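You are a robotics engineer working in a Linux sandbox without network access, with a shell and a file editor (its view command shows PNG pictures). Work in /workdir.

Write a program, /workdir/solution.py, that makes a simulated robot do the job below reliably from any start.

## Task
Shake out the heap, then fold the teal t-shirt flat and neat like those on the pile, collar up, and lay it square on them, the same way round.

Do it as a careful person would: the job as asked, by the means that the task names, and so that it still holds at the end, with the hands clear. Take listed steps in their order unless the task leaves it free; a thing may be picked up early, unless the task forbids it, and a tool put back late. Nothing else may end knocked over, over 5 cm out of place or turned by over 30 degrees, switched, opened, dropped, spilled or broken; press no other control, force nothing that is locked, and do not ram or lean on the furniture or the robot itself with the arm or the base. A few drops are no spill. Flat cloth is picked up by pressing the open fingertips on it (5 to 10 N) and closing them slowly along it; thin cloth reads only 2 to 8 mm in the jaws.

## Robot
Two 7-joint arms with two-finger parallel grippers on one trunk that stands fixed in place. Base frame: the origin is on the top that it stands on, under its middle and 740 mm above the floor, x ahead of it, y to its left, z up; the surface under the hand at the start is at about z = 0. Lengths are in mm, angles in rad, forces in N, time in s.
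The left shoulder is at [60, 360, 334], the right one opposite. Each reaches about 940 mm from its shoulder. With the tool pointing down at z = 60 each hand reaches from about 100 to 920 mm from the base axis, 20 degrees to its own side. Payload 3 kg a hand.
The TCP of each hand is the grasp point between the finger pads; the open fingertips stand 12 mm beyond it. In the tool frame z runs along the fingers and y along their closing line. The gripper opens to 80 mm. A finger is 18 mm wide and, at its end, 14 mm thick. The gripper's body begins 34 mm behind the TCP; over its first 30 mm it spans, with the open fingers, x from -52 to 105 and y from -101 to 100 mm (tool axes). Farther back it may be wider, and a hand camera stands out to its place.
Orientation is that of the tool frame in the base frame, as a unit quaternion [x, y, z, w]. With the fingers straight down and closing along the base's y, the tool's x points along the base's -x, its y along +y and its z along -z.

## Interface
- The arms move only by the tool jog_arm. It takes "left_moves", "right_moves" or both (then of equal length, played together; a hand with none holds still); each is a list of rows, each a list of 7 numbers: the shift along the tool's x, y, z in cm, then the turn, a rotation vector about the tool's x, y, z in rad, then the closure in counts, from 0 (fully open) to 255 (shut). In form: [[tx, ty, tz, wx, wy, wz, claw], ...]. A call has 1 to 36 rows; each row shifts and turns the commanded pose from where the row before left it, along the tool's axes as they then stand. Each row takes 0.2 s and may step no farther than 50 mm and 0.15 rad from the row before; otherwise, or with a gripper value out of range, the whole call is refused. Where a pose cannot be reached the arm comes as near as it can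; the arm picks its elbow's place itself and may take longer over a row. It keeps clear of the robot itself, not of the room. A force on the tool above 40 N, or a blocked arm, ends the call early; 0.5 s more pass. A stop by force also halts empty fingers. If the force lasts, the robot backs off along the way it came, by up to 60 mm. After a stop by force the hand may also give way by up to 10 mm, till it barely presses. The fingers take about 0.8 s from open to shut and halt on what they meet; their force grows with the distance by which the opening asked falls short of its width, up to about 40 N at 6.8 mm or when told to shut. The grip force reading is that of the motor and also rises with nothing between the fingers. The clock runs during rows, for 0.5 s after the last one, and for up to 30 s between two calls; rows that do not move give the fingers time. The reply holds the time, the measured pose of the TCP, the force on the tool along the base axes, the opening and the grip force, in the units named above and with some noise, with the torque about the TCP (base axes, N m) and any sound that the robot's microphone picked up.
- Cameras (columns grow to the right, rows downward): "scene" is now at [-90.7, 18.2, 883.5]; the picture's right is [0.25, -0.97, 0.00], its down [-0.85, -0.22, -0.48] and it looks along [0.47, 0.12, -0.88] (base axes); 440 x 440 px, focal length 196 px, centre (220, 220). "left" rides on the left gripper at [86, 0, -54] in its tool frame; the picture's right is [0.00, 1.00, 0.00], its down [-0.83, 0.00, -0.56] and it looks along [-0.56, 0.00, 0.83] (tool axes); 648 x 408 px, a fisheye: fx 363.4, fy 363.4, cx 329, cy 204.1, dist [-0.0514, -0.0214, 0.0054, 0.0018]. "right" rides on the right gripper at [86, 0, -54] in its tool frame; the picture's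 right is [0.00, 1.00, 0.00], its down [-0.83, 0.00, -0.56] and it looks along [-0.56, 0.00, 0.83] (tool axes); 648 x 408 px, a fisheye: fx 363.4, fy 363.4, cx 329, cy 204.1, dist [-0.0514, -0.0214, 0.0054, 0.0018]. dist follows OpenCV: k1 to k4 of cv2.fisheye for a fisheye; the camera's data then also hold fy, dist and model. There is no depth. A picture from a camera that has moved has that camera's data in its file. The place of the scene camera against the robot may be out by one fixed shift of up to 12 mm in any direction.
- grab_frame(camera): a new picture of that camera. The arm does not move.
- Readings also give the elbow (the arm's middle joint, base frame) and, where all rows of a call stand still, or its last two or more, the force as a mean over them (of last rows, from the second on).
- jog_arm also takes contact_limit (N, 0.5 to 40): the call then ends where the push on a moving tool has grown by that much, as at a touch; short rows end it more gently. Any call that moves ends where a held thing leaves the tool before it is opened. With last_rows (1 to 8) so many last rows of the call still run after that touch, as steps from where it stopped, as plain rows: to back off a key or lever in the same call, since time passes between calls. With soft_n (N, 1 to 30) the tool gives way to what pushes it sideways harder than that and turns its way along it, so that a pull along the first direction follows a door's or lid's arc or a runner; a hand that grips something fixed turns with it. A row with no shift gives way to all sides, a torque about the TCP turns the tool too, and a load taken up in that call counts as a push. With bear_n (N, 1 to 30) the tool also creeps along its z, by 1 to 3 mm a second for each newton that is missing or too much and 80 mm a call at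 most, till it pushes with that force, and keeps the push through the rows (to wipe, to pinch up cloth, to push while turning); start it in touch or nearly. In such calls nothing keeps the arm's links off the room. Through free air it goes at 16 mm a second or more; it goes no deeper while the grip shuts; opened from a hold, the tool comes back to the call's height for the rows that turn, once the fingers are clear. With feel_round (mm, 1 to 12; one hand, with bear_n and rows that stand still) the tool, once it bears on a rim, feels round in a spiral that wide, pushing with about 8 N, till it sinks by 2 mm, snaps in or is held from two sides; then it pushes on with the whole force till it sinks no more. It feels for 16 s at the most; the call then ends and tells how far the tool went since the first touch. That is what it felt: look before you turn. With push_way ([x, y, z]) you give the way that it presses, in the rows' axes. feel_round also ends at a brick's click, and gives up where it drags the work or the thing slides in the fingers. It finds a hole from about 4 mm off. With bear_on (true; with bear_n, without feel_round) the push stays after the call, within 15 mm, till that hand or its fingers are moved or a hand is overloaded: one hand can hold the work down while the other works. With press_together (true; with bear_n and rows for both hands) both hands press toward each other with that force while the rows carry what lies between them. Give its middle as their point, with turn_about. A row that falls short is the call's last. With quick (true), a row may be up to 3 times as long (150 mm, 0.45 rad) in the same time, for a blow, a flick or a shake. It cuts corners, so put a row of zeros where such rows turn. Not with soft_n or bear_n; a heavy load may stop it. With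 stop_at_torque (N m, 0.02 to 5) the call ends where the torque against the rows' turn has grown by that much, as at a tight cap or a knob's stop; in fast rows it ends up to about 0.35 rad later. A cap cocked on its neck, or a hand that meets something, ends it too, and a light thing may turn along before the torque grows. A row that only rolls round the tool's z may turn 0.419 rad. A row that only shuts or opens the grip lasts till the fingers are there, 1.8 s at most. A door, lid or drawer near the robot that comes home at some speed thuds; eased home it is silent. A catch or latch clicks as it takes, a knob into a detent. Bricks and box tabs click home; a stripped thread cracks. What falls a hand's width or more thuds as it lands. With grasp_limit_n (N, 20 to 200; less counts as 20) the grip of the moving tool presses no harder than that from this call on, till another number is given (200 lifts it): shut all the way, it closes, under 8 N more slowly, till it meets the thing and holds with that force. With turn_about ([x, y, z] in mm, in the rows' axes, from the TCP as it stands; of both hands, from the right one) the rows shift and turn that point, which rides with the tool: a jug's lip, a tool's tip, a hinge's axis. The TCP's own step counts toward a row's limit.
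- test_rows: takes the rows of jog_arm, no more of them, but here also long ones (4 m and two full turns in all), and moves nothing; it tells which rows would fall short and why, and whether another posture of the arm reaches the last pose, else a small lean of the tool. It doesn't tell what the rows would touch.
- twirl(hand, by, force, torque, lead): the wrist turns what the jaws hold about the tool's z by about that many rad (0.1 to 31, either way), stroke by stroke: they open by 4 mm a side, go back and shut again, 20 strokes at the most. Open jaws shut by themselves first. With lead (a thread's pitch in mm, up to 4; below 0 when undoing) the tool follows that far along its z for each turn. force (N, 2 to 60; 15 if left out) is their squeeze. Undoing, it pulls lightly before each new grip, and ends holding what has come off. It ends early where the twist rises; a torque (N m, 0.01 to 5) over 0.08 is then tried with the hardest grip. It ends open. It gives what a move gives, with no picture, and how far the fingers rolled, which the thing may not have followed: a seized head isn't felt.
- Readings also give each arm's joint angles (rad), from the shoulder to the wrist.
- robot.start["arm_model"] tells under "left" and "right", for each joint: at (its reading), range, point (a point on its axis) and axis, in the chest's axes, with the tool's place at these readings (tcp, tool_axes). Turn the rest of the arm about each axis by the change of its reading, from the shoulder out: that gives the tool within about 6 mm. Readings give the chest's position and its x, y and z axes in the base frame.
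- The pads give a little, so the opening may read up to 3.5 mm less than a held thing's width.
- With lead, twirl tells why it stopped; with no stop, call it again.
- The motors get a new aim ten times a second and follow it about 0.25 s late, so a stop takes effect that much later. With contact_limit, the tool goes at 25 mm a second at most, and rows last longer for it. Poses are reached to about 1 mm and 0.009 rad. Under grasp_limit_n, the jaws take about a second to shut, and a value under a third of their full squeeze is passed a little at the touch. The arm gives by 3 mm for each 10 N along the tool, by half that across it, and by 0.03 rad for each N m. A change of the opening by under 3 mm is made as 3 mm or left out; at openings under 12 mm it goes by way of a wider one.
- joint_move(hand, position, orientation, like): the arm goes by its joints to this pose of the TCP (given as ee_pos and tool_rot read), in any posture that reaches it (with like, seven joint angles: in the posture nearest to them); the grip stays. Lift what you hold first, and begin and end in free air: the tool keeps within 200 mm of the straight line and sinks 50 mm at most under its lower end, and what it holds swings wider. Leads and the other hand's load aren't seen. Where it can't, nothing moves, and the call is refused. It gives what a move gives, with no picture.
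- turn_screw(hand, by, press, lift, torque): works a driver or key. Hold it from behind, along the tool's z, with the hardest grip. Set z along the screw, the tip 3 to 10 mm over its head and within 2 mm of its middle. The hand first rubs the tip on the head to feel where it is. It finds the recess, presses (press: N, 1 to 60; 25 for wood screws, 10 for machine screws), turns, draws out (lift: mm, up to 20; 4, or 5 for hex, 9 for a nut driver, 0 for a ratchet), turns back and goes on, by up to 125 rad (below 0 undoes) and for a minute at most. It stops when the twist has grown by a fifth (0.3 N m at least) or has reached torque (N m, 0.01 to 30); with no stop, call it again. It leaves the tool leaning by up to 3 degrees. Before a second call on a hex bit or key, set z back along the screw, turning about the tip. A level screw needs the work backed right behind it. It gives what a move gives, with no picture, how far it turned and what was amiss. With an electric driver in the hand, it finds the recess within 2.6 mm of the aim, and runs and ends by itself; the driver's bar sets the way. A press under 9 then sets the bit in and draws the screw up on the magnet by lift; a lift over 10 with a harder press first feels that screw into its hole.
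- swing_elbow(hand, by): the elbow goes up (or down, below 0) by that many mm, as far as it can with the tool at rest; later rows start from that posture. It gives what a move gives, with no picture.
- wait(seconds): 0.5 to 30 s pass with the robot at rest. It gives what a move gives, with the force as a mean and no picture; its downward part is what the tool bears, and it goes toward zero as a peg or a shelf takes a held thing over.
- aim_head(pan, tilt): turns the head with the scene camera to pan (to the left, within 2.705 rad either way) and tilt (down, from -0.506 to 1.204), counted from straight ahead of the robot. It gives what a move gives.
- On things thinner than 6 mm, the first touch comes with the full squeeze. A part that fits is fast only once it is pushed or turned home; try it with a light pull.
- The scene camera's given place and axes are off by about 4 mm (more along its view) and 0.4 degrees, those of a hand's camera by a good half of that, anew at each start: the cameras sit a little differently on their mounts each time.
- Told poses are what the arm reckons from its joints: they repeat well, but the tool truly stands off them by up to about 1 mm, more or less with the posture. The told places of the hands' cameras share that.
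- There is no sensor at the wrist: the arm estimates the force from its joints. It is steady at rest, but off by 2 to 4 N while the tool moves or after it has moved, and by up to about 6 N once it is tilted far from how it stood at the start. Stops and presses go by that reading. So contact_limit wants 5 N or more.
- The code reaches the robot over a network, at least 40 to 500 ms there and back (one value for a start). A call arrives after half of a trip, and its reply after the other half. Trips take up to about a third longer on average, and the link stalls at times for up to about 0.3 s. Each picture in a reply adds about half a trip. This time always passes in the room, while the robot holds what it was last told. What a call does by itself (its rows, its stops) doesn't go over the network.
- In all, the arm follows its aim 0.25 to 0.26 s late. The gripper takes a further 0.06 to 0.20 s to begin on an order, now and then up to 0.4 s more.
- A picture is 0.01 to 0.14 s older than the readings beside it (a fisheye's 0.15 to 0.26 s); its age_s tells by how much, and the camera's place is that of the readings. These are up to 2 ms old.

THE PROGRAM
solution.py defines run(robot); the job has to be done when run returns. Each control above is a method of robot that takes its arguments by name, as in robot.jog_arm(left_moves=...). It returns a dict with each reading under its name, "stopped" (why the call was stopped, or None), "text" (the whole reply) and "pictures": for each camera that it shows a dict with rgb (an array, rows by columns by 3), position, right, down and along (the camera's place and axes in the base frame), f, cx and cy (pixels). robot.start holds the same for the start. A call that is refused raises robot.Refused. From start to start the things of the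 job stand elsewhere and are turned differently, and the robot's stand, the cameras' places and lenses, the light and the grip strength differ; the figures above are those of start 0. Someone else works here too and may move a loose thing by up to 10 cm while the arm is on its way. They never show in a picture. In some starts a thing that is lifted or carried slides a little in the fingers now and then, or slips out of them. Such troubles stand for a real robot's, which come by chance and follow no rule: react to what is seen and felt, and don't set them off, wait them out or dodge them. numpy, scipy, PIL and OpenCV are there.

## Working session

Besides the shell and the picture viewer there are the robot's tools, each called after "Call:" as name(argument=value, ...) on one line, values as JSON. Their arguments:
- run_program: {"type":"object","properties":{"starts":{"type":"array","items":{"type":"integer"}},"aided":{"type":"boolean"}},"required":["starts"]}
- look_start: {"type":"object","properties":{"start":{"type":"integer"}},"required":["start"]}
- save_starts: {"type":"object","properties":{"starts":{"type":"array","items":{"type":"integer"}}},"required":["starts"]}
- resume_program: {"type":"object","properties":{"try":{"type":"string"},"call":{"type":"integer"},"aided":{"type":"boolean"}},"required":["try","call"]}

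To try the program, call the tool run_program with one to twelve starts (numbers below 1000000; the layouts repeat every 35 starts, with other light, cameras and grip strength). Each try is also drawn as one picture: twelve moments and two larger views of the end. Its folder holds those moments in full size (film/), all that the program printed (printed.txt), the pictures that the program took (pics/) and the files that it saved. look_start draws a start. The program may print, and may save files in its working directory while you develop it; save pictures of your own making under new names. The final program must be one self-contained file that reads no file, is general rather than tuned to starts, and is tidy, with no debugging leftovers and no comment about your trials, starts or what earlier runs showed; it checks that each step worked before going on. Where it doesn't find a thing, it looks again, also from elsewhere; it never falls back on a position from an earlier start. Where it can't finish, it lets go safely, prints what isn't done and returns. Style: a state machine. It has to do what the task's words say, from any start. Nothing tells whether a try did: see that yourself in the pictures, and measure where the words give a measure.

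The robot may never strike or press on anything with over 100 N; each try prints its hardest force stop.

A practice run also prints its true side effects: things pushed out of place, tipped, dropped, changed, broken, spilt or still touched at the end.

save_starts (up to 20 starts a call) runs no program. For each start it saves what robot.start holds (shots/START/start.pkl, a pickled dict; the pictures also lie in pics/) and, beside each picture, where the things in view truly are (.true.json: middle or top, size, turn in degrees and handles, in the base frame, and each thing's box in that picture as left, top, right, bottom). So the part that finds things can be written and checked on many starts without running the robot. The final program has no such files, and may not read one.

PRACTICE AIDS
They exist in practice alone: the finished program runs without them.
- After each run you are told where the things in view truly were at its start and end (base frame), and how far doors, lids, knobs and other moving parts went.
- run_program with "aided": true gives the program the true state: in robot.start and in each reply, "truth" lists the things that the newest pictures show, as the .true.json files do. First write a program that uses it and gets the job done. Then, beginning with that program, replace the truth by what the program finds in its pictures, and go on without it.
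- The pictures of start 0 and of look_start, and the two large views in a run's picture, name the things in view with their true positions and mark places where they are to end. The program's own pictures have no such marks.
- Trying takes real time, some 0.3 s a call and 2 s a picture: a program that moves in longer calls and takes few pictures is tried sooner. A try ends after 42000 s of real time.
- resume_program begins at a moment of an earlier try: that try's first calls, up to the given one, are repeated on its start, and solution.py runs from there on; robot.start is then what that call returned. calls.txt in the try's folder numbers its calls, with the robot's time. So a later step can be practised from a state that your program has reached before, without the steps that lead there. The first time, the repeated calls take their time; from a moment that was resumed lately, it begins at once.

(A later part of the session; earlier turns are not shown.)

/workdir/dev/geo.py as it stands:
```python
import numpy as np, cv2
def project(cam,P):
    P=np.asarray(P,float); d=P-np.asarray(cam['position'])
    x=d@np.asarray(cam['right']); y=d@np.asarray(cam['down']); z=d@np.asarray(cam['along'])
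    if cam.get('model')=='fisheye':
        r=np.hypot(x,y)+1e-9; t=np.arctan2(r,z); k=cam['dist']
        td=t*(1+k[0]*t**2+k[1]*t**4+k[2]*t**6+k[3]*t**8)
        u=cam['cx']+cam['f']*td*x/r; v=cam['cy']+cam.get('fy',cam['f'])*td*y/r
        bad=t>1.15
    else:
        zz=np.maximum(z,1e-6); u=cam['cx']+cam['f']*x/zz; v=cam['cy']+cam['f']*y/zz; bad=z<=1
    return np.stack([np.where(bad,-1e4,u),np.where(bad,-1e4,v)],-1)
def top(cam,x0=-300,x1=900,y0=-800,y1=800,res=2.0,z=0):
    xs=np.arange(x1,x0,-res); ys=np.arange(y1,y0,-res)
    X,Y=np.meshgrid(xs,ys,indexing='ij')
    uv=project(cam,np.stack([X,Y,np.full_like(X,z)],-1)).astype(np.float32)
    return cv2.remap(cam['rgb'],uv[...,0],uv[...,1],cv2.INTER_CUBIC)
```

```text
SNAP flat scene {'name': 'teal t-shirt', 'centre': [546.0, -45.0, 5.0], 'corners': [[678.0, -184.0, 8.0], [629.0, 174.0, 11.0], [304.0, 60.0, 2.0], [378.0, -253.0, 11.0]], 'top_z': 39.0, 'own_corners': [[304.0, 60.0, 2.0], [378.0, -253.0, 11.0], [624.0, -229.0, 4.0], [622.0, 177.0, 4.0]], 'lies_open': 0.81, 'neck': [691.0, -5.0, -37.0]}
wall 1798947981.7338586 601.8247809410095

start 10: the program ran to its end; ended at 49 s after 25 calls; force stops 0; side effects: none; picture: runs/006_start10/film.png
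truly, at the start (base frame, mm): teal t-shirt middle [391.0, -49.0, 32.0], its own corners (two of the hem, then the upper outer ends) [[469.0, -35.0, 1.0], [398.0, -51.0, 1.0], [330.0, 43.0, 1.0], [455.0, -118.0, 1.0]], the middle of its top edge [305.0, -36.0, 5.0], 20% lying open; folded teal t-shirt middle [448.0, 275.0, 40.0], turned 83.0 degrees; folded teal t-shirt middle [438.0, 279.0, 19.0], turned 80.0 degrees; shirt board middle [454.0, 270.0, 5.0], turned 81.0 degrees
truly, at the end (base frame, mm): teal t-shirt middle [544.0, -52.0, 5.0], its own corners (two of the hem, then the upper outer ends) [[300.0, 48.0, 5.0], [380.0, -264.0, 6.0], [634.0, -235.0, 3.0], [615.0, 174.0, 4.0]], the middle of its top edge [689.0, -8.0, -38.0], 82% lying open
ne [('left', [303.5, 148.6, 558.8], 3.1, [-0.5, -2.0, 0.2]), ('right', [297.4, -307.6, 560.8], 3.8, [0.3, 2.6, -0.5])] []
SNAP both scene {'name': 'teal t-shirt', 'centre': [286.0, -92.0, 452.0], 'corners': [[316.0, 148.0, 542.0], [278.0, 159.0, 542.0], [272.0, -308.0, 542.0], [321.0, -308.0, 549.0]], 'top_z': 563.0, 'own_corners': [[272.0, 42.0, 240.0], [283.0, -250.0, 257.0], [292.0, -308.0, 556.0], [303.0, 150.0, 542.0]], 'lies_open': 0.23, 'neck': [332.0, -84.0, 475.0]}
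  jog 3 rows real 18.5 t 37.0 None [('left', [299.6, 167.6, 559.9], 3.1, [-0.5, -9.4, 0.5]), ('right', [300.8, -328.2, 559.1], 4.2, [0.8, 9.6, -1.4])] []
SNAP both 500 scene {'name': 'teal t-shirt', 'centre': [289.0, -93.0, 464.0], 'corners': [[324.0, -328.0, 547.0], [312.0, 166.0, 543.0], [272.0, 170.0, 542.0], [264.0, -318.0, 540.0]], 'top_z': 562.0, 'own_corners': [[281.0, 38.0, 258.0], [289.0, -251.0, 271.0], [296.0, -328.0, 555.0], [299.0, 169.0, 543.0]], 'lies_open': 0.25, 'neck': [349.0, -83.0, 512.0]}
  jog 21 rows real 71.3 t 42.0 None [('left', [619.0, 164.6, 21.6], 3.1, [-0.4, -7.7, 2.7]), ('right', [621.0, -325.6, 23.1], 3.8, [0.5, 9.1, 1.9])] []
  jog 2 rows real 39.3 t 44.7 None [('left', [618.5, 163.1, 21.1], 40.2, [-0.3, 0.8, 1.0]), ('right', [621.1, -325.5, 22.8], 39.9, [-0.5, -0.3, -0.3])] []
  jog 12 rows real 16.0 t 48.5 None [('left', [451.7, 53.8, 449.0], 40.2, [0.9, -0.9, 1.1]), ('right', [449.9, -449.5, 451.0], 39.9, [0.5, 0.1, -1.5])] []
SNAP  left {'name': 'teal t-shirt', 'centre': [544.0, -52.0, 5.0], 'corners': [[673.0, -212.0, 6.0], [622.0, 174.0, 11.0], [300.0, 48.0, 5.0], [380.0, -264.0, 6.0]], 'top_z': 34.0, 'own_corners': [[300.0, 48.0, 5.0], [380.0, -264.0, 6.0], [634.0, -235.0, 3.0], [615.0, 174.0, 4.0]], 'lies_open': 0.82, 'neck': [689.0, -8.0, -38.0]}
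SNAP  right {'name': 'teal t-shirt', 'centre': [544.0, -52.0, 5.0], 'corners': [[673.0, -212.0, 6.0], [622.0, 174.0, 11.0], [300.0, 48.0, 5.0], [380.0, -264.0, 6.0]], 'top_z': 34.0, 'own_corners': [[300.0, 48.0, 5.0], [380.0, -264.0, 6.0], [634.0, -235.0, 3.0], [615.0, 174.0, 4.0]], 'lies_open': 0.82, 'neck': [689.0, -8.0, -38.0]}
SNAP flat scene {'name': 'teal t-shirt', 'centre': [544.0, -52.0, 5.0], 'corners': [[673.0, -212.0, 6.0], [622.0, 174.0, 11.0], [300.0, 48.0, 5.0], [380.0, -264.0, 6.0]], 'top_z': 34.0, 'own_corners': [[300.0, 48.0, 5.0], [380.0, -264.0, 6.0], [634.0, -235.0, 3.0], [615.0, 174.0, 4.0]], 'lies_open': 0.82, 'neck': [689.0, -8.0, -38.0]}
wall 1798947961.6700337 583.4642460346222

start 15: the program ran to its end; ended at 55 s after 25 calls; force stops 0; side effects: none; picture: runs/006_start15/film.png
truly, at the start (base frame, mm): teal t-shirt middle [405.0, 55.0, 32.0], its own corners (two of the hem, then the upper outer ends) [[476.0, 91.0, 1.0], [413.0, 55.0, 1.0], [320.0, 126.0, 1.0], [486.0, 7.0, 1.0]], the middle of its top edge [319.0, 42.0, 5.0], 20% lying open; folded teal t-shirt middle [428.0, 483.0, 40.0], turned 101.0 degrees; folded teal t-shirt middle [417.0, 471.0, 19.0], turned 99.0 degrees; shirt board middle [436.0, 479.0, 5.0], turned 100.0 degrees
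truly, at the end (base frame, mm): teal t-shirt middle [574.0, -189.0, 1.0], its own corners (two of the hem, then the upper outer ends) [[470.0, 53.0, 2.0], [339.0, -215.0, 6.0], [615.0, -341.0, 18.0], [675.0, -69.0, -78.0]], the middle of its top edge [701.0, -280.0, -12.0], 69% lying open
558.2], 4.2, [0.0, -6.3, 0.4]), ('right', [298.6, -307.8, 561.0], 3.6, [0.1, 4.7, 0.9])] []
SNAP both scene {'name': 'teal t-shirt', 'centre': [286.0, -74.0, 467.0], 'corners': [[322.0, -306.0, 540.0], [326.0, 151.0, 552.0], [270.0, 151.0, 551.0], [282.0, -307.0, 560.0]], 'top_z': 566.0, 'own_corners': [[264.0, 67.0, 273.0], [271.0, -211.0, 273.0], [288.0, -306.0, 546.0], [301.0, 149.0, 541.0]], 'lies_open': 0.28, 'neck': [346.0, -84.0, 481.0]}
  jog 3 rows real 25.8 t 42.2 None [('left', [300.0, 166.9, 560.8], 4.4, [-1.0, -15.2, 0.2]), ('right', [300.3, -326.9, 560.8], 4.2, [0.1, 14.2, 1.5])] []
SNAP both 500 scene {'name': 'teal t-shirt', 'centre': [292.0, -73.0, 481.0], 'corners': [[320.0, -327.0, 547.0], [328.0, 164.0, 555.0], [278.0, 170.0, 552.0], [285.0, -324.0, 560.0]], 'top_z': 569.0, 'own_corners': [[282.0, 65.0, 288.0], [280.0, -207.0, 291.0], [290.0, -324.0, 545.0], [304.0, 166.0, 543.0]], 'lies_open': 0.28, 'neck': [364.0, -83.0, 529.0]}
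  jog 21 rows real 80.4 t 47.6 None [('left', [623.7, 166.3, 25.6], 4.4, [-0.5, -13.2, 1.5]), ('right', [622.4, -324.6, 23.3], 4.2, [-2.2, 12.3, 1.5])] []
  jog 2 rows real 31.0 t 50.4 None [('left', [623.6, 166.0, 25.3], 40.2, [0.2, -0.2, 2.0]), ('right', [621.3, -325.2, 23.0], 40.0, [-0.8, 0.6, 0.9])] []
  jog 12 rows real 14.4 t 53.6 None [('left', [452.6, 51.4, 448.4], 40.2, [0.7, -0.7, 0.3]), ('right', [447.9, -458.5, 446.5], 40.0, [-1.4, -0.1, 0.9])] []
SNAP  left {'name': 'teal t-shirt', 'centre': [574.0, -189.0, 1.0], 'corners': [[686.0, -49.0, -60.0], [470.0, 53.0, 2.0], [332.0, -223.0, 12.0], [607.0, -368.0, 10.0]], 'top_z': 42.0, 'own_corners': [[470.0, 53.0, 2.0], [339.0, -215.0, 6.0], [615.0, -341.0, 18.0], [675.0, -69.0, -78.0]], 'lies_open': 0.69, 'neck': [701.0, -280.0, -12.0]}
SNAP  right {'name': 'teal t-shirt', 'centre': [574.0, -189.0, 1.0], 'corners': [[686.0, -49.0, -60.0], [470.0, 53.0, 2.0], [332.0, -223.0, 12.0], [607.0, -368.0, 10.0]], 'top_z': 42.0, 'own_corners': [[470.0, 53.0, 2.0], [339.0, -215.0, 6.0], [615.0, -341.0, 18.0], [675.0, -69.0, -78.0]], 'lies_open': 0.69, 'neck': [701.0, -280.0, -12.0]}
SNAP flat scene {'name': 'teal t-shirt', 'centre': [574.0, -189.0, 1.0], 'corners': [[686.0, -49.0, -60.0], [470.0, 53.0, 2.0], [332.0, -223.0, 12.0], [607.0, -368.0, 10.0]], 'top_z': 42.0, 'own_corners': [[470.0, 53.0, 2.0], [339.0, -215.0, 6.0], [615.0, -341.0, 18.0], [675.0, -69.0, -78.0]], 'lies_open': 0.69, 'neck': [701.0, -280.0, -12.0]}
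wall 1798948034.7639694 675.3854026794434

start 18: the program ran to its end; ended at 53 s after 25 calls; force stops 0; side effects: none; picture: runs/006_start18/film.png
truly, at the start (base frame, mm): teal t-shirt middle [404.0, -36.0, 32.0], its own corners (two of the hem, then the upper outer ends) [[476.0, -2.0, 1.0], [411.0, -37.0, 1.0], [321.0, 38.0, 1.0], [483.0, -87.0, 1.0]], the middle of its top edge [317.0, -46.0, 5.0], 21% lying open; folded teal t-shirt middle [435.0, 348.0, 40.0], turned 96.0 degrees; folded teal t-shirt middle [424.0, 339.0, 19.0], turned 94.0 degrees; shirt board middle [443.0, 344.0, 5.0], turned 95.0 degrees
truly, at the end (base frame, mm): teal t-shirt middle [560.0, 14.0, 5.0], its own corners (two of the hem, then the upper outer ends) [[300.0, 65.0, 2.0], [433.0, -221.0, 13.0], [659.0, -118.0, 3.0], [637.0, 196.0, 1.0]], the middle of its top edge [701.0, 93.0, -35.0], 75% lying open
[('left', [300.6, 147.8, 558.6], 3.4, [0.4, -4.6, 0.2]), ('right', [298.8, -307.7, 561.1], 4.0, [2.2, 3.1, -0.9])] []
SNAP both scene {'name': 'teal t-shirt', 'centre': [288.0, -85.0, 460.0], 'corners': [[323.0, -307.0, 548.0], [317.0, 147.0, 554.0], [277.0, 160.0, 544.0], [280.0, -316.0, 547.0]], 'top_z': 564.0, 'own_corners': [[262.0, 50.0, 252.0], [277.0, -238.0, 258.0], [299.0, -308.0, 555.0], [298.0, 149.0, 543.0]], 'lies_open': 0.28, 'neck': [353.0, -74.0, 511.0]}
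  jog 3 rows real 17.5 t 42.0 None [('left', [299.2, 167.7, 560.1], 4.0, [1.8, -12.4, 0.2]), ('right', [300.1, -327.5, 560.1], 4.8, [-1.0, 11.5, -1.8])] []
SNAP both 500 scene {'name': 'teal t-shirt', 'centre': [289.0, -82.0, 471.0], 'corners': [[324.0, -326.0, 547.0], [314.0, 167.0, 546.0], [272.0, 174.0, 541.0], [274.0, -323.0, 551.0]], 'top_z': 586.0, 'own_corners': [[281.0, 52.0, 266.0], [279.0, -233.0, 274.0], [301.0, -328.0, 554.0], [296.0, 169.0, 540.0]], 'lies_open': 0.27, 'neck': [353.0, -74.0, 563.0]}
  jog 21 rows real 59.9 t 47.1 None [('left', [622.2, 167.2, 23.1], 4.0, [-1.1, -11.9, 0.8]), ('right', [622.1, -327.5, 24.0], 4.8, [0.0, 10.6, 0.7])] []
  jog 2 rows real 17.3 t 49.1 None [('left', [622.2, 167.3, 23.2], 39.7, [-1.5, -1.1, 0.8]), ('right', [621.9, -327.4, 23.5], 39.7, [-0.8, 0.7, -2.4])] []
  jog 12 rows real 9.0 t 52.3 None [('left', [451.9, 50.6, 448.4], 39.9, [-0.2, -0.5, -1.1]), ('right', [449.0, -451.0, 448.9], 39.7, [1.9, 0.7, -1.1])] []
SNAP  left {'name': 'teal t-shirt', 'centre': [560.0, 14.0, 5.0], 'corners': [[691.0, -93.0, -4.0], [632.0, 206.0, 2.0], [300.0, 65.0, 2.0], [433.0, -221.0, 13.0]], 'top_z': 39.0, 'own_corners': [[300.0, 65.0, 2.0], [433.0, -221.0, 13.0], [659.0, -118.0, 3.0], [637.0, 196.0, 1.0]], 'lies_open': 0.75, 'neck': [701.0, 93.0, -35.0]}
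SNAP  right {'name': 'teal t-shirt', 'centre': [560.0, 14.0, 5.0], 'corners': [[691.0, -93.0, -4.0], [632.0, 206.0, 2.0], [300.0, 65.0, 2.0], [433.0, -221.0, 13.0]], 'top_z': 39.0, 'own_corners': [[300.0, 65.0, 2.0], [433.0, -221.0, 13.0], [659.0, -118.0, 3.0], [637.0, 196.0, 1.0]], 'lies_open': 0.75, 'neck': [701.0, 93.0, -35.0]}
SNAP flat scene {'name': 'teal t-shirt', 'centre': [560.0, 14.0, 5.0], 'corners': [[691.0, -93.0, -4.0], [632.0, 206.0, 2.0], [300.0, 65.0, 2.0], [433.0, -221.0, 13.0]], 'top_z': 39.0, 'own_corners': [[300.0, 65.0, 2.0], [433.0, -221.0, 13.0], [659.0, -118.0, 3.0], [637.0, 196.0, 1.0]], 'lies_open': 0.75, 'neck': [701.0, 93.0, -35.0]}
wall 1798948043.880398 684.5755944252014

start 24: the program ran to its end; ended at 50 s after 25 calls; force stops 0; side effects: none; picture: runs/006_start24/film.png
truly, at the start (base frame, mm): teal t-shirt middle [335.0, 14.0, 32.0], its own corners (two of the hem, then the upper outer ends) [[406.0, 50.0, 1.0], [343.0, 14.0, 1.0], [250.0, 85.0, 1.0], [416.0, -34.0, 1.0]], the middle of its top edge [249.0, 1.0, 5.0], 20% lying open; folded teal t-shirt middle [398.0, 372.0, 40.0], turned 81.0 degrees; folded teal t-shirt middle [389.0, 375.0, 19.0], turned 78.0 degrees; shirt board middle [404.0, 366.0, 5.0], turned 79.0 degrees
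truly, at the end (base frame, mm): teal t-shirt middle [555.0, -11.0, -17.0], its own corners (two of the hem, then the upper outer ends) [[315.0, 67.0, 3.0], [413.0, -230.0, 13.0], [658.0, -182.0, -114.0], [617.0, 192.0, 1.0]], the middle of its top edge [626.0, 57.0, -117.0], 68% lying open
558.0], 3.4, [0.7, -2.2, 0.3]), ('right', [297.7, -307.1, 560.8], 3.8, [-0.8, 3.9, -0.7])] []
SNAP both scene {'name': 'teal t-shirt', 'centre': [281.0, -79.0, 461.0], 'corners': [[321.0, -304.0, 542.0], [316.0, 150.0, 552.0], [274.0, 153.0, 556.0], [280.0, -304.0, 554.0]], 'top_z': 566.0, 'own_corners': [[259.0, 59.0, 261.0], [255.0, -230.0, 263.0], [297.0, -307.0, 555.0], [293.0, 148.0, 543.0]], 'lies_open': 0.26, 'neck': [332.0, -82.0, 478.0]}
  jog 3 rows real 20.1 t 38.3 None [('left', [299.2, 166.8, 559.8], 3.4, [-0.4, -7.4, 1.8]), ('right', [300.2, -328.1, 560.0], 3.8, [-0.9, 13.1, -1.2])] []
SNAP both 500 scene {'name': 'teal t-shirt', 'centre': [287.0, -78.0, 476.0], 'corners': [[320.0, -328.0, 549.0], [318.0, 169.0, 554.0], [275.0, 171.0, 557.0], [288.0, -328.0, 555.0]], 'top_z': 567.0, 'own_corners': [[278.0, 58.0, 278.0], [267.0, -225.0, 283.0], [299.0, -328.0, 554.0], [295.0, 167.0, 545.0]], 'lies_open': 0.27, 'neck': [355.0, -78.0, 523.0]}
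  jog 21 rows real 76.3 t 43.3 None [('left', [623.6, 165.0, 24.2], 3.4, [1.0, -7.1, 2.3]), ('right', [622.4, -326.0, 23.7], 3.8, [-1.7, 8.9, 1.7])] []
  jog 2 rows real 32.4 t 45.9 None [('left', [623.0, 165.2, 24.3], 39.4, [2.2, 2.4, 1.6]), ('right', [622.3, -327.0, 23.4], 39.8, [-1.6, 2.0, -0.7])] []
  jog 12 rows real 19.1 t 49.7 None [('left', [451.1, 49.0, 447.6], 39.4, [1.6, 1.6, 0.7]), ('right', [448.6, -452.1, 447.4], 39.8, [-2.8, 0.2, 0.1])] []
SNAP  left {'name': 'teal t-shirt', 'centre': [555.0, -11.0, -17.0], 'corners': [[672.0, -182.0, -102.0], [637.0, 198.0, 5.0], [315.0, 67.0, 3.0], [413.0, -230.0, 13.0]], 'top_z': 25.0, 'own_corners': [[315.0, 67.0, 3.0], [413.0, -230.0, 13.0], [658.0, -182.0, -114.0], [617.0, 192.0, 1.0]], 'lies_open': 0.68, 'neck': [626.0, 57.0, -117.0]}
SNAP  right {'name': 'teal t-shirt', 'centre': [555.0, -11.0, -17.0], 'corners': [[672.0, -182.0, -102.0], [637.0, 198.0, 5.0], [315.0, 67.0, 3.0], [413.0, -230.0, 13.0]], 'top_z': 25.0, 'own_corners': [[315.0, 67.0, 3.0], [413.0, -230.0, 13.0], [658.0, -182.0, -114.0], [617.0, 192.0, 1.0]], 'lies_open': 0.68, 'neck': [626.0, 57.0, -117.0]}
SNAP flat scene {'name': 'teal t-shirt', 'centre': [555.0, -11.0, -17.0], 'corners': [[672.0, -182.0, -102.0], [637.0, 198.0, 5.0], [315.0, 67.0, 3.0], [413.0, -230.0, 13.0]], 'top_z': 25.0, 'own_corners': [[315.0, 67.0, 3.0], [413.0, -230.0, 13.0], [658.0, -182.0, -114.0], [617.0, 192.0, 1.0]], 'lies_open': 0.68, 'neck': [626.0, 57.0, -117.0]}
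wall 1798948003.177733 623.3848400115967

start 34: the program ran to its end; ended at 52 s after 25 calls; force stops 0; side effects: none; picture: runs/006_start34/film.png
truly, at the start (base frame, mm): teal t-shirt middle [414.0, -54.0, 32.0], its own corners (two of the hem, then the upper outer ends) [[489.0, -79.0, 1.0], [419.0, -59.0, 1.0], [405.0, 56.0, 1.0], [436.0, -145.0, 1.0]], the middle of its top edge [344.0, -1.0, 5.0], 20% lying open; folded teal t-shirt middle [443.0, 372.0, 40.0], turned 114.0 degrees; folded teal t-shirt middle [436.0, 365.0, 19.0], turned 111.0 degrees; shirt board middle [451.0, 370.0, 5.0], turned 113.0 degrees
truly, at the end (base frame, mm): teal t-shirt middle [539.0, -30.0, 4.0], its own corners (two of the hem, then the upper outer ends) [[284.0, 49.0, 2.0], [384.0, -255.0, 7.0], [655.0, -209.0, 3.0], [615.0, 179.0, 2.0]], the middle of its top edge [694.0, 32.0, -35.0], 85% lying open
left', [298.4, 147.5, 557.9], 2.6, [0.1, -3.1, -0.7]), ('right', [297.6, -309.0, 560.5], 4.0, [-0.4, 3.0, -1.8])] []
SNAP both scene {'name': 'teal t-shirt', 'centre': [280.0, -97.0, 455.0], 'corners': [[303.0, 148.0, 546.0], [268.0, 150.0, 543.0], [253.0, -299.0, 534.0], [320.0, -314.0, 548.0]], 'top_z': 565.0, 'own_corners': [[269.0, 36.0, 248.0], [276.0, -256.0, 260.0], [300.0, -309.0, 555.0], [293.0, 148.0, 543.0]], 'lies_open': 0.23, 'neck': [327.0, -89.0, 469.0]}
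  jog 3 rows real 17.1 t 42.0 None [('left', [299.6, 168.4, 559.5], 3.0, [-1.9, -10.3, -0.5]), ('right', [300.4, -327.9, 559.7], 5.0, [0.4, 9.2, -1.1])] []
SNAP both 500 scene {'name': 'teal t-shirt', 'centre': [284.0, -95.0, 465.0], 'corners': [[323.0, -331.0, 547.0], [304.0, 169.0, 548.0], [278.0, 175.0, 551.0], [281.0, -328.0, 555.0]], 'top_z': 564.0, 'own_corners': [[275.0, 41.0, 262.0], [280.0, -249.0, 268.0], [303.0, -329.0, 554.0], [295.0, 169.0, 545.0]], 'lies_open': 0.25, 'neck': [346.0, -83.0, 512.0]}
  jog 21 rows real 61.1 t 47.0 None [('left', [621.0, 163.9, 23.6], 3.0, [-1.7, -8.8, 0.2]), ('right', [619.3, -327.0, 22.7], 5.0, [-1.9, 7.5, 1.6])] []
  jog 2 rows real 15.4 t 48.8 None [('left', [620.5, 163.9, 23.5], 39.9, [-2.1, -1.9, 0.7]), ('right', [619.4, -327.0, 22.5], 39.6, [-0.8, -0.6, 0.1])] []
  jog 12 rows real 11.2 t 51.9 None [('left', [451.4, 49.8, 449.0], 39.9, [0.4, -0.2, -0.2]), ('right', [450.1, -448.1, 450.4], 39.6, [-0.9, -0.4, -2.4])] []
SNAP  left {'name': 'teal t-shirt', 'centre': [539.0, -30.0, 4.0], 'corners': [[684.0, -187.0, 6.0], [602.0, 192.0, 14.0], [284.0, 49.0, 2.0], [384.0, -255.0, 7.0]], 'top_z': 34.0, 'own_corners': [[284.0, 49.0, 2.0], [384.0, -255.0, 7.0], [655.0, -209.0, 3.0], [615.0, 179.0, 2.0]], 'lies_open': 0.85, 'neck': [694.0, 32.0, -35.0]}
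SNAP  right {'name': 'teal t-shirt', 'centre': [539.0, -30.0, 4.0], 'corners': [[684.0, -187.0, 6.0], [602.0, 192.0, 14.0], [284.0, 49.0, 2.0], [384.0, -255.0, 7.0]], 'top_z': 34.0, 'own_corners': [[284.0, 49.0, 2.0], [384.0, -255.0, 7.0], [655.0, -209.0, 3.0], [615.0, 179.0, 2.0]], 'lies_open': 0.85, 'neck': [694.0, 32.0, -35.0]}
SNAP flat scene {'name': 'teal t-shirt', 'centre': [539.0, -30.0, 4.0], 'corners': [[684.0, -187.0, 6.0], [602.0, 192.0, 14.0], [284.0, 49.0, 2.0], [384.0, -255.0, 7.0]], 'top_z': 34.0, 'own_corners': [[284.0, 49.0, 2.0], [384.0, -255.0, 7.0], [655.0, -209.0, 3.0], [615.0, 179.0, 2.0]], 'lies_open': 0.85, 'neck': [694.0, 32.0, -35.0]}
wall 1798948033.213268 674.1510474681854
```

```bash
cd /workdir; ls runs/006_start0/pics | grep png; cat > dev/view.py <<'E'
import sys, json, glob, re, numpy as np, cv2
sys.path.insert(0,'/workdir/dev')
from geo import *
from PIL import Image, ImageDraw
def load(f):
    c=json.load(open(f[:-4]+'.json')); c['rgb']=np.array(Image.open(f).convert('RGB')); return c
def pics(run,cam=''):
    return sorted(f for f in glob.glob(f'{run}/pics/*{cam}.png') if re.match(r'\d+_',f.split('/')[-1]))
def runs(n): return sorted(glob.glob(f'/workdir/runs/{int(n):03d}_*'),key=lambda s:int(re.search(r'start(\d+)',s).group(1)))
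def grid(ims,cols,out='/tmp/a.png',labels=None,scale=1):
    ims=[Image.fromarray(i) if isinstance(i,np.ndarray) else i for i in ims]
    if scale!=1: ims=[i.resize((int(i.width*scale),int(i.height*scale)),Image.BICUBIC) for i in ims]
    w=max(i.width for i in ims); h=max(i.height for i in ims)
    W=Image.new('RGB',(w*cols,h*((len(ims)+cols-1)//cols)))
    for k,i in enumerate(ims):
        i=i.copy()
        if labels: ImageDraw.Draw(i).text((3,3),str(labels[k]),fill='red',font_size=16)
        W.paste(i,(w*(k%cols),h*(k//cols)))
    W.save(out)
E
python3 - <<'E'
import sys; sys.path.insert(0,'dev')
from view import *
R=runs(6)
grid([top(load(pics(r,'left')[-1]),200,780,-400,300,1.5) for r in R],4,labels=[r[-7:] for r in R])
ims=[]
for r in R[:4]:
    S=pics(r,'scene'); L=pics(r,'left')
    ims+=[load(S[1])['rgb'][:300,70:370],load(S[2])['rgb'][:300,70:370],cv2.resize(load(L[2])['rgb'][:,120:528],(300,300)),top(load(L[3]),150,750,-400,200,2),load(S[4])['rgb'][:300,70:370],load(S[5])['rgb'][:300,70:370]]
grid(ims,6,'/tmp/b.png')
E
```

```text
000_left.png
000_right.png
000_scene.png
008_scene.png
009_left.png
011_scene.png
012_left.png
015_left.png
016_scene.png
021_scene.png
023_scene.png
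029_left.png
030_right.png
031_scene.png
```

View /tmp/a.png

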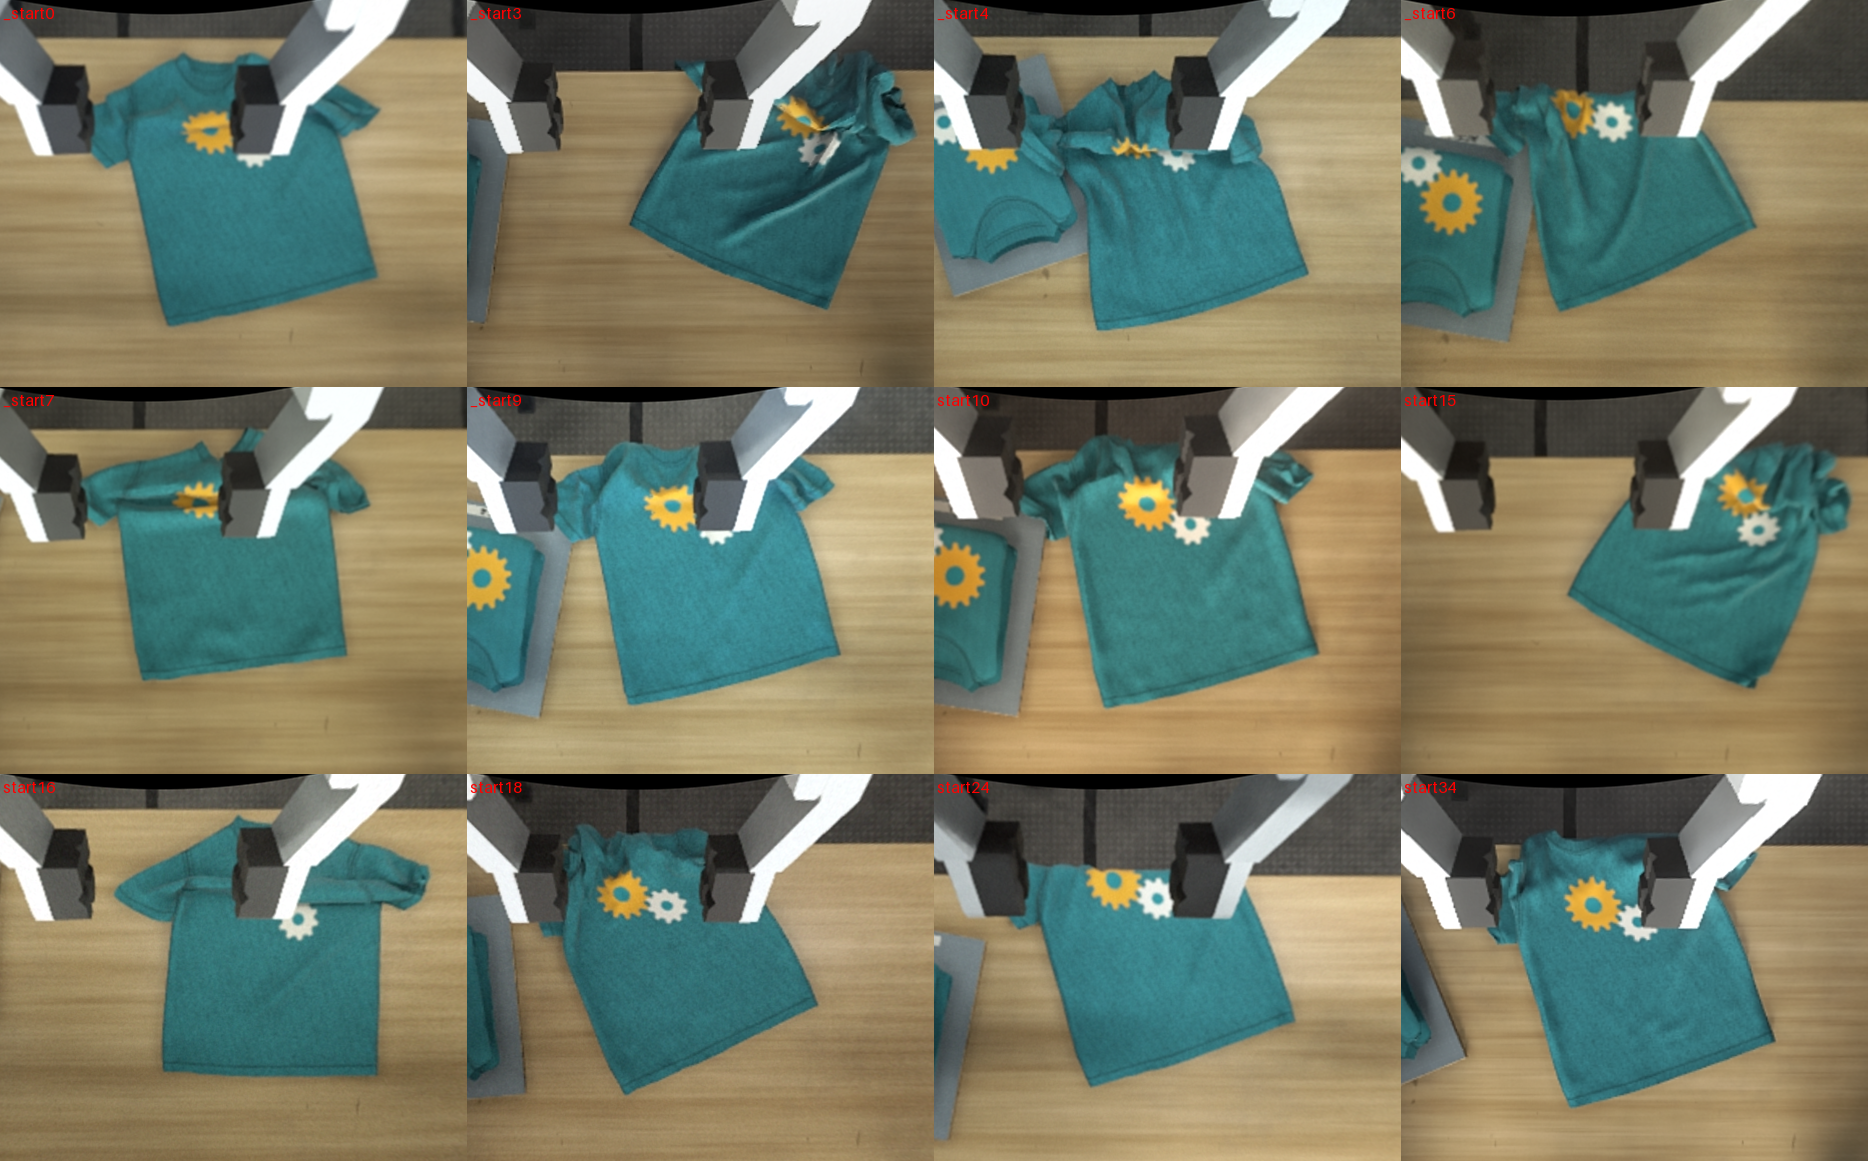

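View /tmp/b.png

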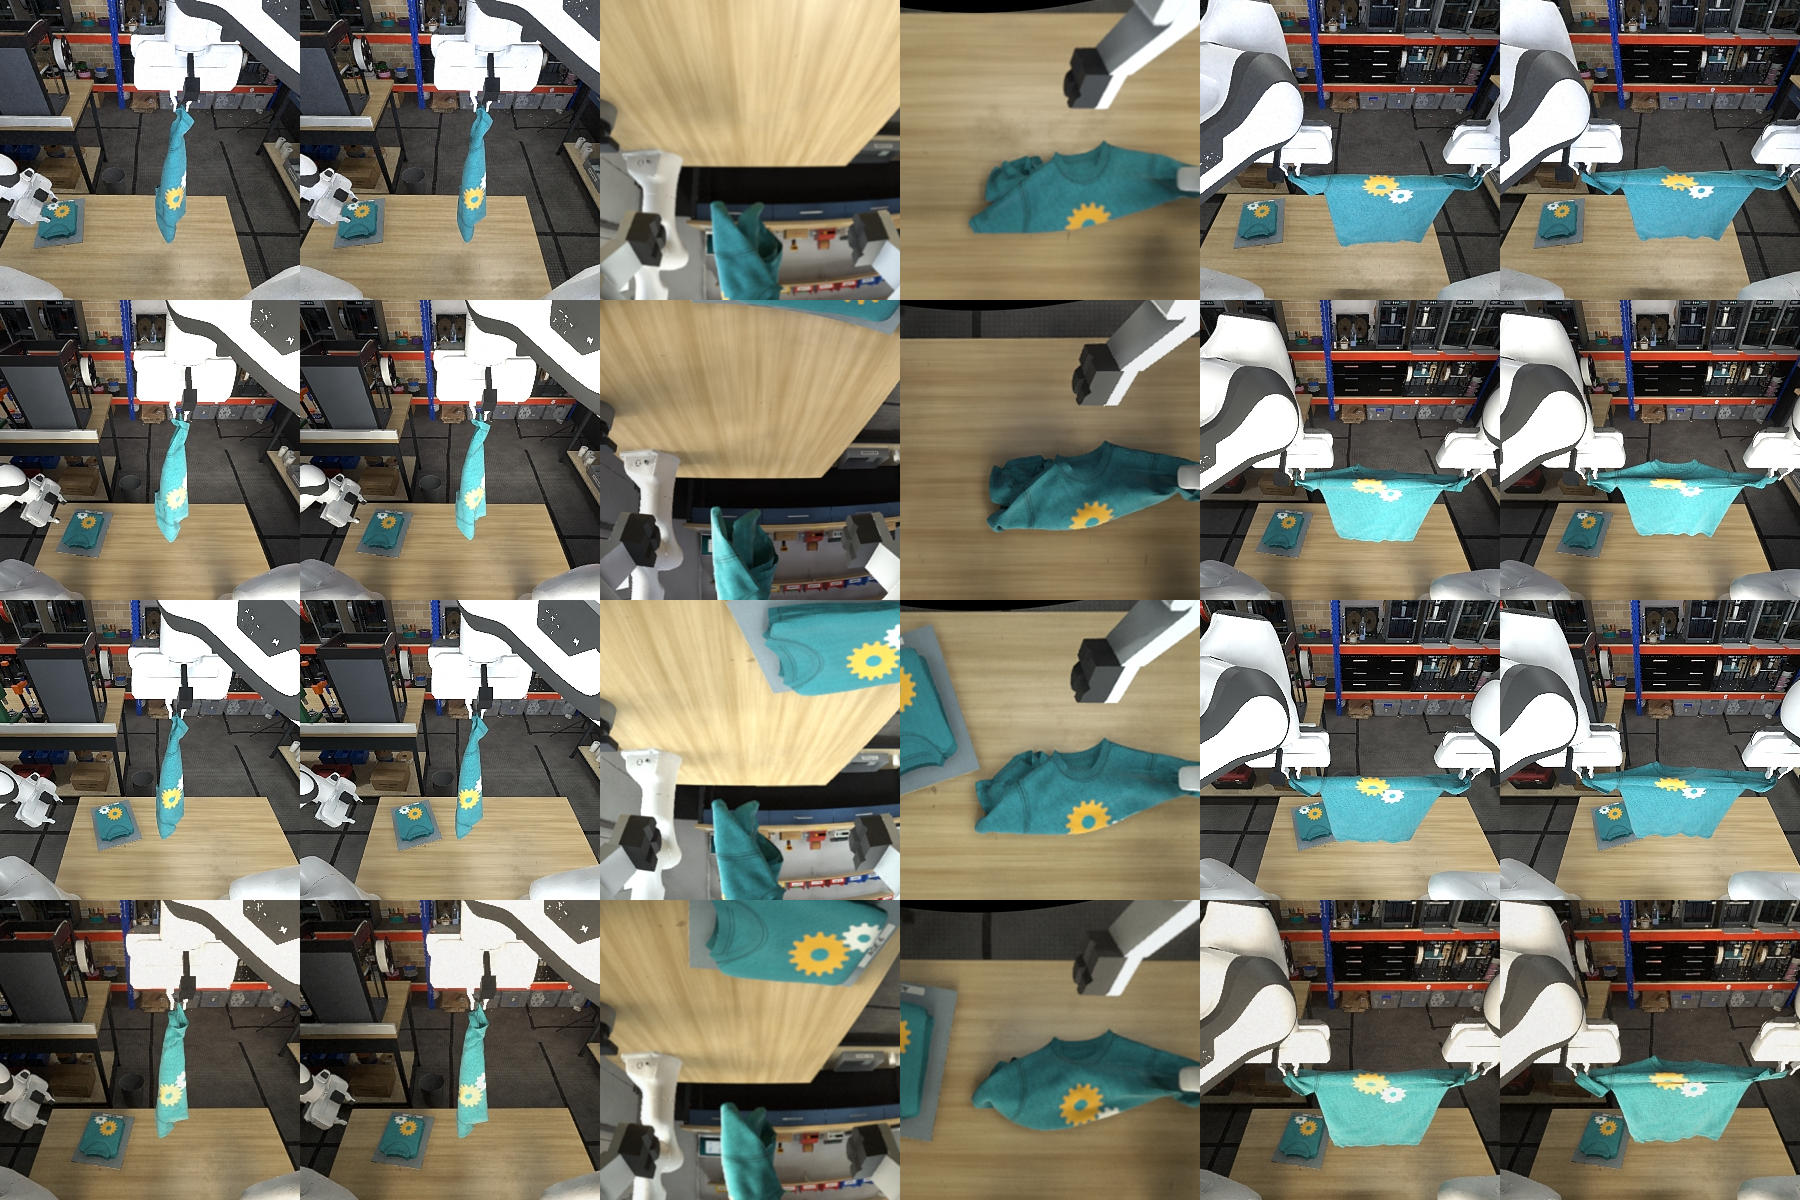

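```bash
cd /workdir; python3 - <<'E'
import sys,ast; sys.path.insert(0,'dev')
from view import *
for r in runs(6)[:12]:
    for l in open(r+'/printed.txt'):
        if l.startswith('SNAP') and (' shaken scene' in l or 'laid' in l):
            d=ast.literal_eval(l[l.index('{'):]); print(r[-7:],l[5:11],np.array(d['own_corners']).astype(int).tolist(),d['neck'],d['lies_open'])
E
grep jog runs/006_start0/printed.txt | cut -c1-60; python3 - <<'E'
import sys; sys.path.insert(0,'/workdir/dev')
from view import *
R=runs(6)
ims=[top(load(pics(r,'left')[3]),200,580,-400,200,1.25) for r in R]
grid(ims,4,labels=[r[-7:] for r in R])
E
```

```text
_start0 shaken [[388, -85, 198], [317, -54, 357], [380, -63, 669], [320, -58, 209]] [430.0, -67.0, 428.0] 0.09
_start0 laid s [[415, 2, 2], [319, -90, 20], [401, -372, 55], [319, 56, 12]] [447.0, -158.0, 4.0] 0.37
_start3 shaken [[391, -88, 210], [318, -55, 368], [381, -65, 661], [315, -65, 218]] [414.0, -52.0, 434.0] 0.09
_start3 laid s [[412, 9, 2], [335, -91, 26], [401, -369, 43], [306, 24, 6]] [443.0, -157.0, 8.0] 0.35
_start4 shaken [[381, -75, 195], [331, -34, 356], [376, -62, 671], [325, -41, 210]] [439.0, -72.0, 433.0] 0.09
_start4 laid s [[389, 50, 6], [335, -80, 27], [399, -369, 54], [313, 48, 8]] [451.0, -154.0, 3.0] 0.39
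_start6 shaken [[397, -102, 197], [403, -46, 354], [383, -61, 660], [345, -42, 208]] [432.0, -92.0, 434.0] 0.08
_start6 laid s [[420, -4, 2], [419, -75, 23], [400, -369, 43], [368, 51, 8]] [470.0, -160.0, 2.0] 0.38
_start7 shaken [[353, -90, 194], [367, -17, 354], [375, -61, 661], [362, -21, 208]] [436.0, -113.0, 437.0] 0.1
_start7 laid s [[366, 16, 2], [436, -79, 28], [392, -369, 44], [420, 47, 2]] [448.0, -166.0, 10.0] 0.34
_start9 shaken [[348, -102, 195], [357, -16, 356], [373, -61, 660], [347, -25, 215]] [441.0, -100.0, 442.0] 0.1
_start9 laid s [[359, 32, 2], [370, -70, 35], [394, -366, 43], [376, 66, 5]] [450.0, -167.0, 5.0] 0.35
start10 shaken [[383, -79, 196], [333, -31, 356], [378, -59, 672], [334, -35, 209]] [448.0, -65.0, 436.0] 0.1
start10 laid s [[402, -2, 2], [346, -82, 32], [396, -370, 55], [343, 60, 10]] [461.0, -160.0, 2.0] 0.37
start15 shaken [[346, -96, 198], [415, -62, 354], [369, -60, 661], [362, -21, 213]] [418.0, -108.0, 437.0] 0.1
start15 laid s [[367, 4, 2], [429, -103, 3], [389, -369, 44], [416, 49, 1]] [408.0, -174.0, 2.0] 0.36
start16 shaken [[384, -93, 198], [314, -54, 358], [382, -63, 670], [320, -49, 213]] [439.0, -65.0, 436.0] 0.09
start16 laid s [[409, 22, 4], [314, -90, 17], [403, -369, 55], [313, 51, 12]] [451.0, -160.0, 3.0] 0.38
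start18 shaken [[372, -95, 192], [345, -21, 354], [381, -62, 672], [340, -27, 209]] [442.0, -92.0, 435.0] 0.1
start18 laid s [[383, -16, 2], [370, -78, 32], [400, -370, 54], [377, 52, 6]] [478.0, -169.0, 2.0] 0.38
start24 shaken [[378, -95, 195], [390, -26, 351], [383, -63, 671], [345, -41, 212]] [426.0, -86.0, 433.0] 0.09
start24 laid s [[408, -20, 2], [423, -82, 31], [400, -370, 55], [380, 57, 2]] [416.0, -171.0, 2.0] 0.33
start34 shaken [[379, -87, 205], [322, -31, 363], [383, -58, 671], [317, -36, 217]] [417.0, -72.0, 434.0] 0.09
start34 laid s [[401, -14, 2], [335, -91, 27], [402, -371, 54], [316, 50, 7]] [442.0, -159.0, 2.0] 0.35
  jog 8 rows real 1.7 t 4.4 None [('left', [399.7, 519.6, 39
  jog 6 rows real 13.6 t 6.5 None [('right', [342.6, 186.2, 
  jog 8 rows real 52.3 t 9.1 None [('right', [344.0, 186.2, 
  jog 23 rows real 90.4 t 15.2 None [('right', [380.2, -62.3
  jog 31 rows real 97.2 t 26.7 None [('right', [399.9, -372.
  jog 10 rows real 48.7 t 30.3 None [('left', [322.2, 47.6, 
  jog 8 rows real 52.7 t 33.5 None [('left', [322.2, 46.9, 1
  jog 14 rows real 60.2 t 37.0 None [('left', [298.5, 146.5,
  jog 3 rows real 21.8 t 38.7 None [('left', [300.4, 168.6, 
  jog 21 rows real 92.2 t 44.0 None [('left', [619.2, 163.0,
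  jog 2 rows real 24.0 t 46.0 None [('left', [619.1, 162.9, 
  jog 12 rows real 12.5 t 49.1 None [('left', [451.7, 51.9, 
```

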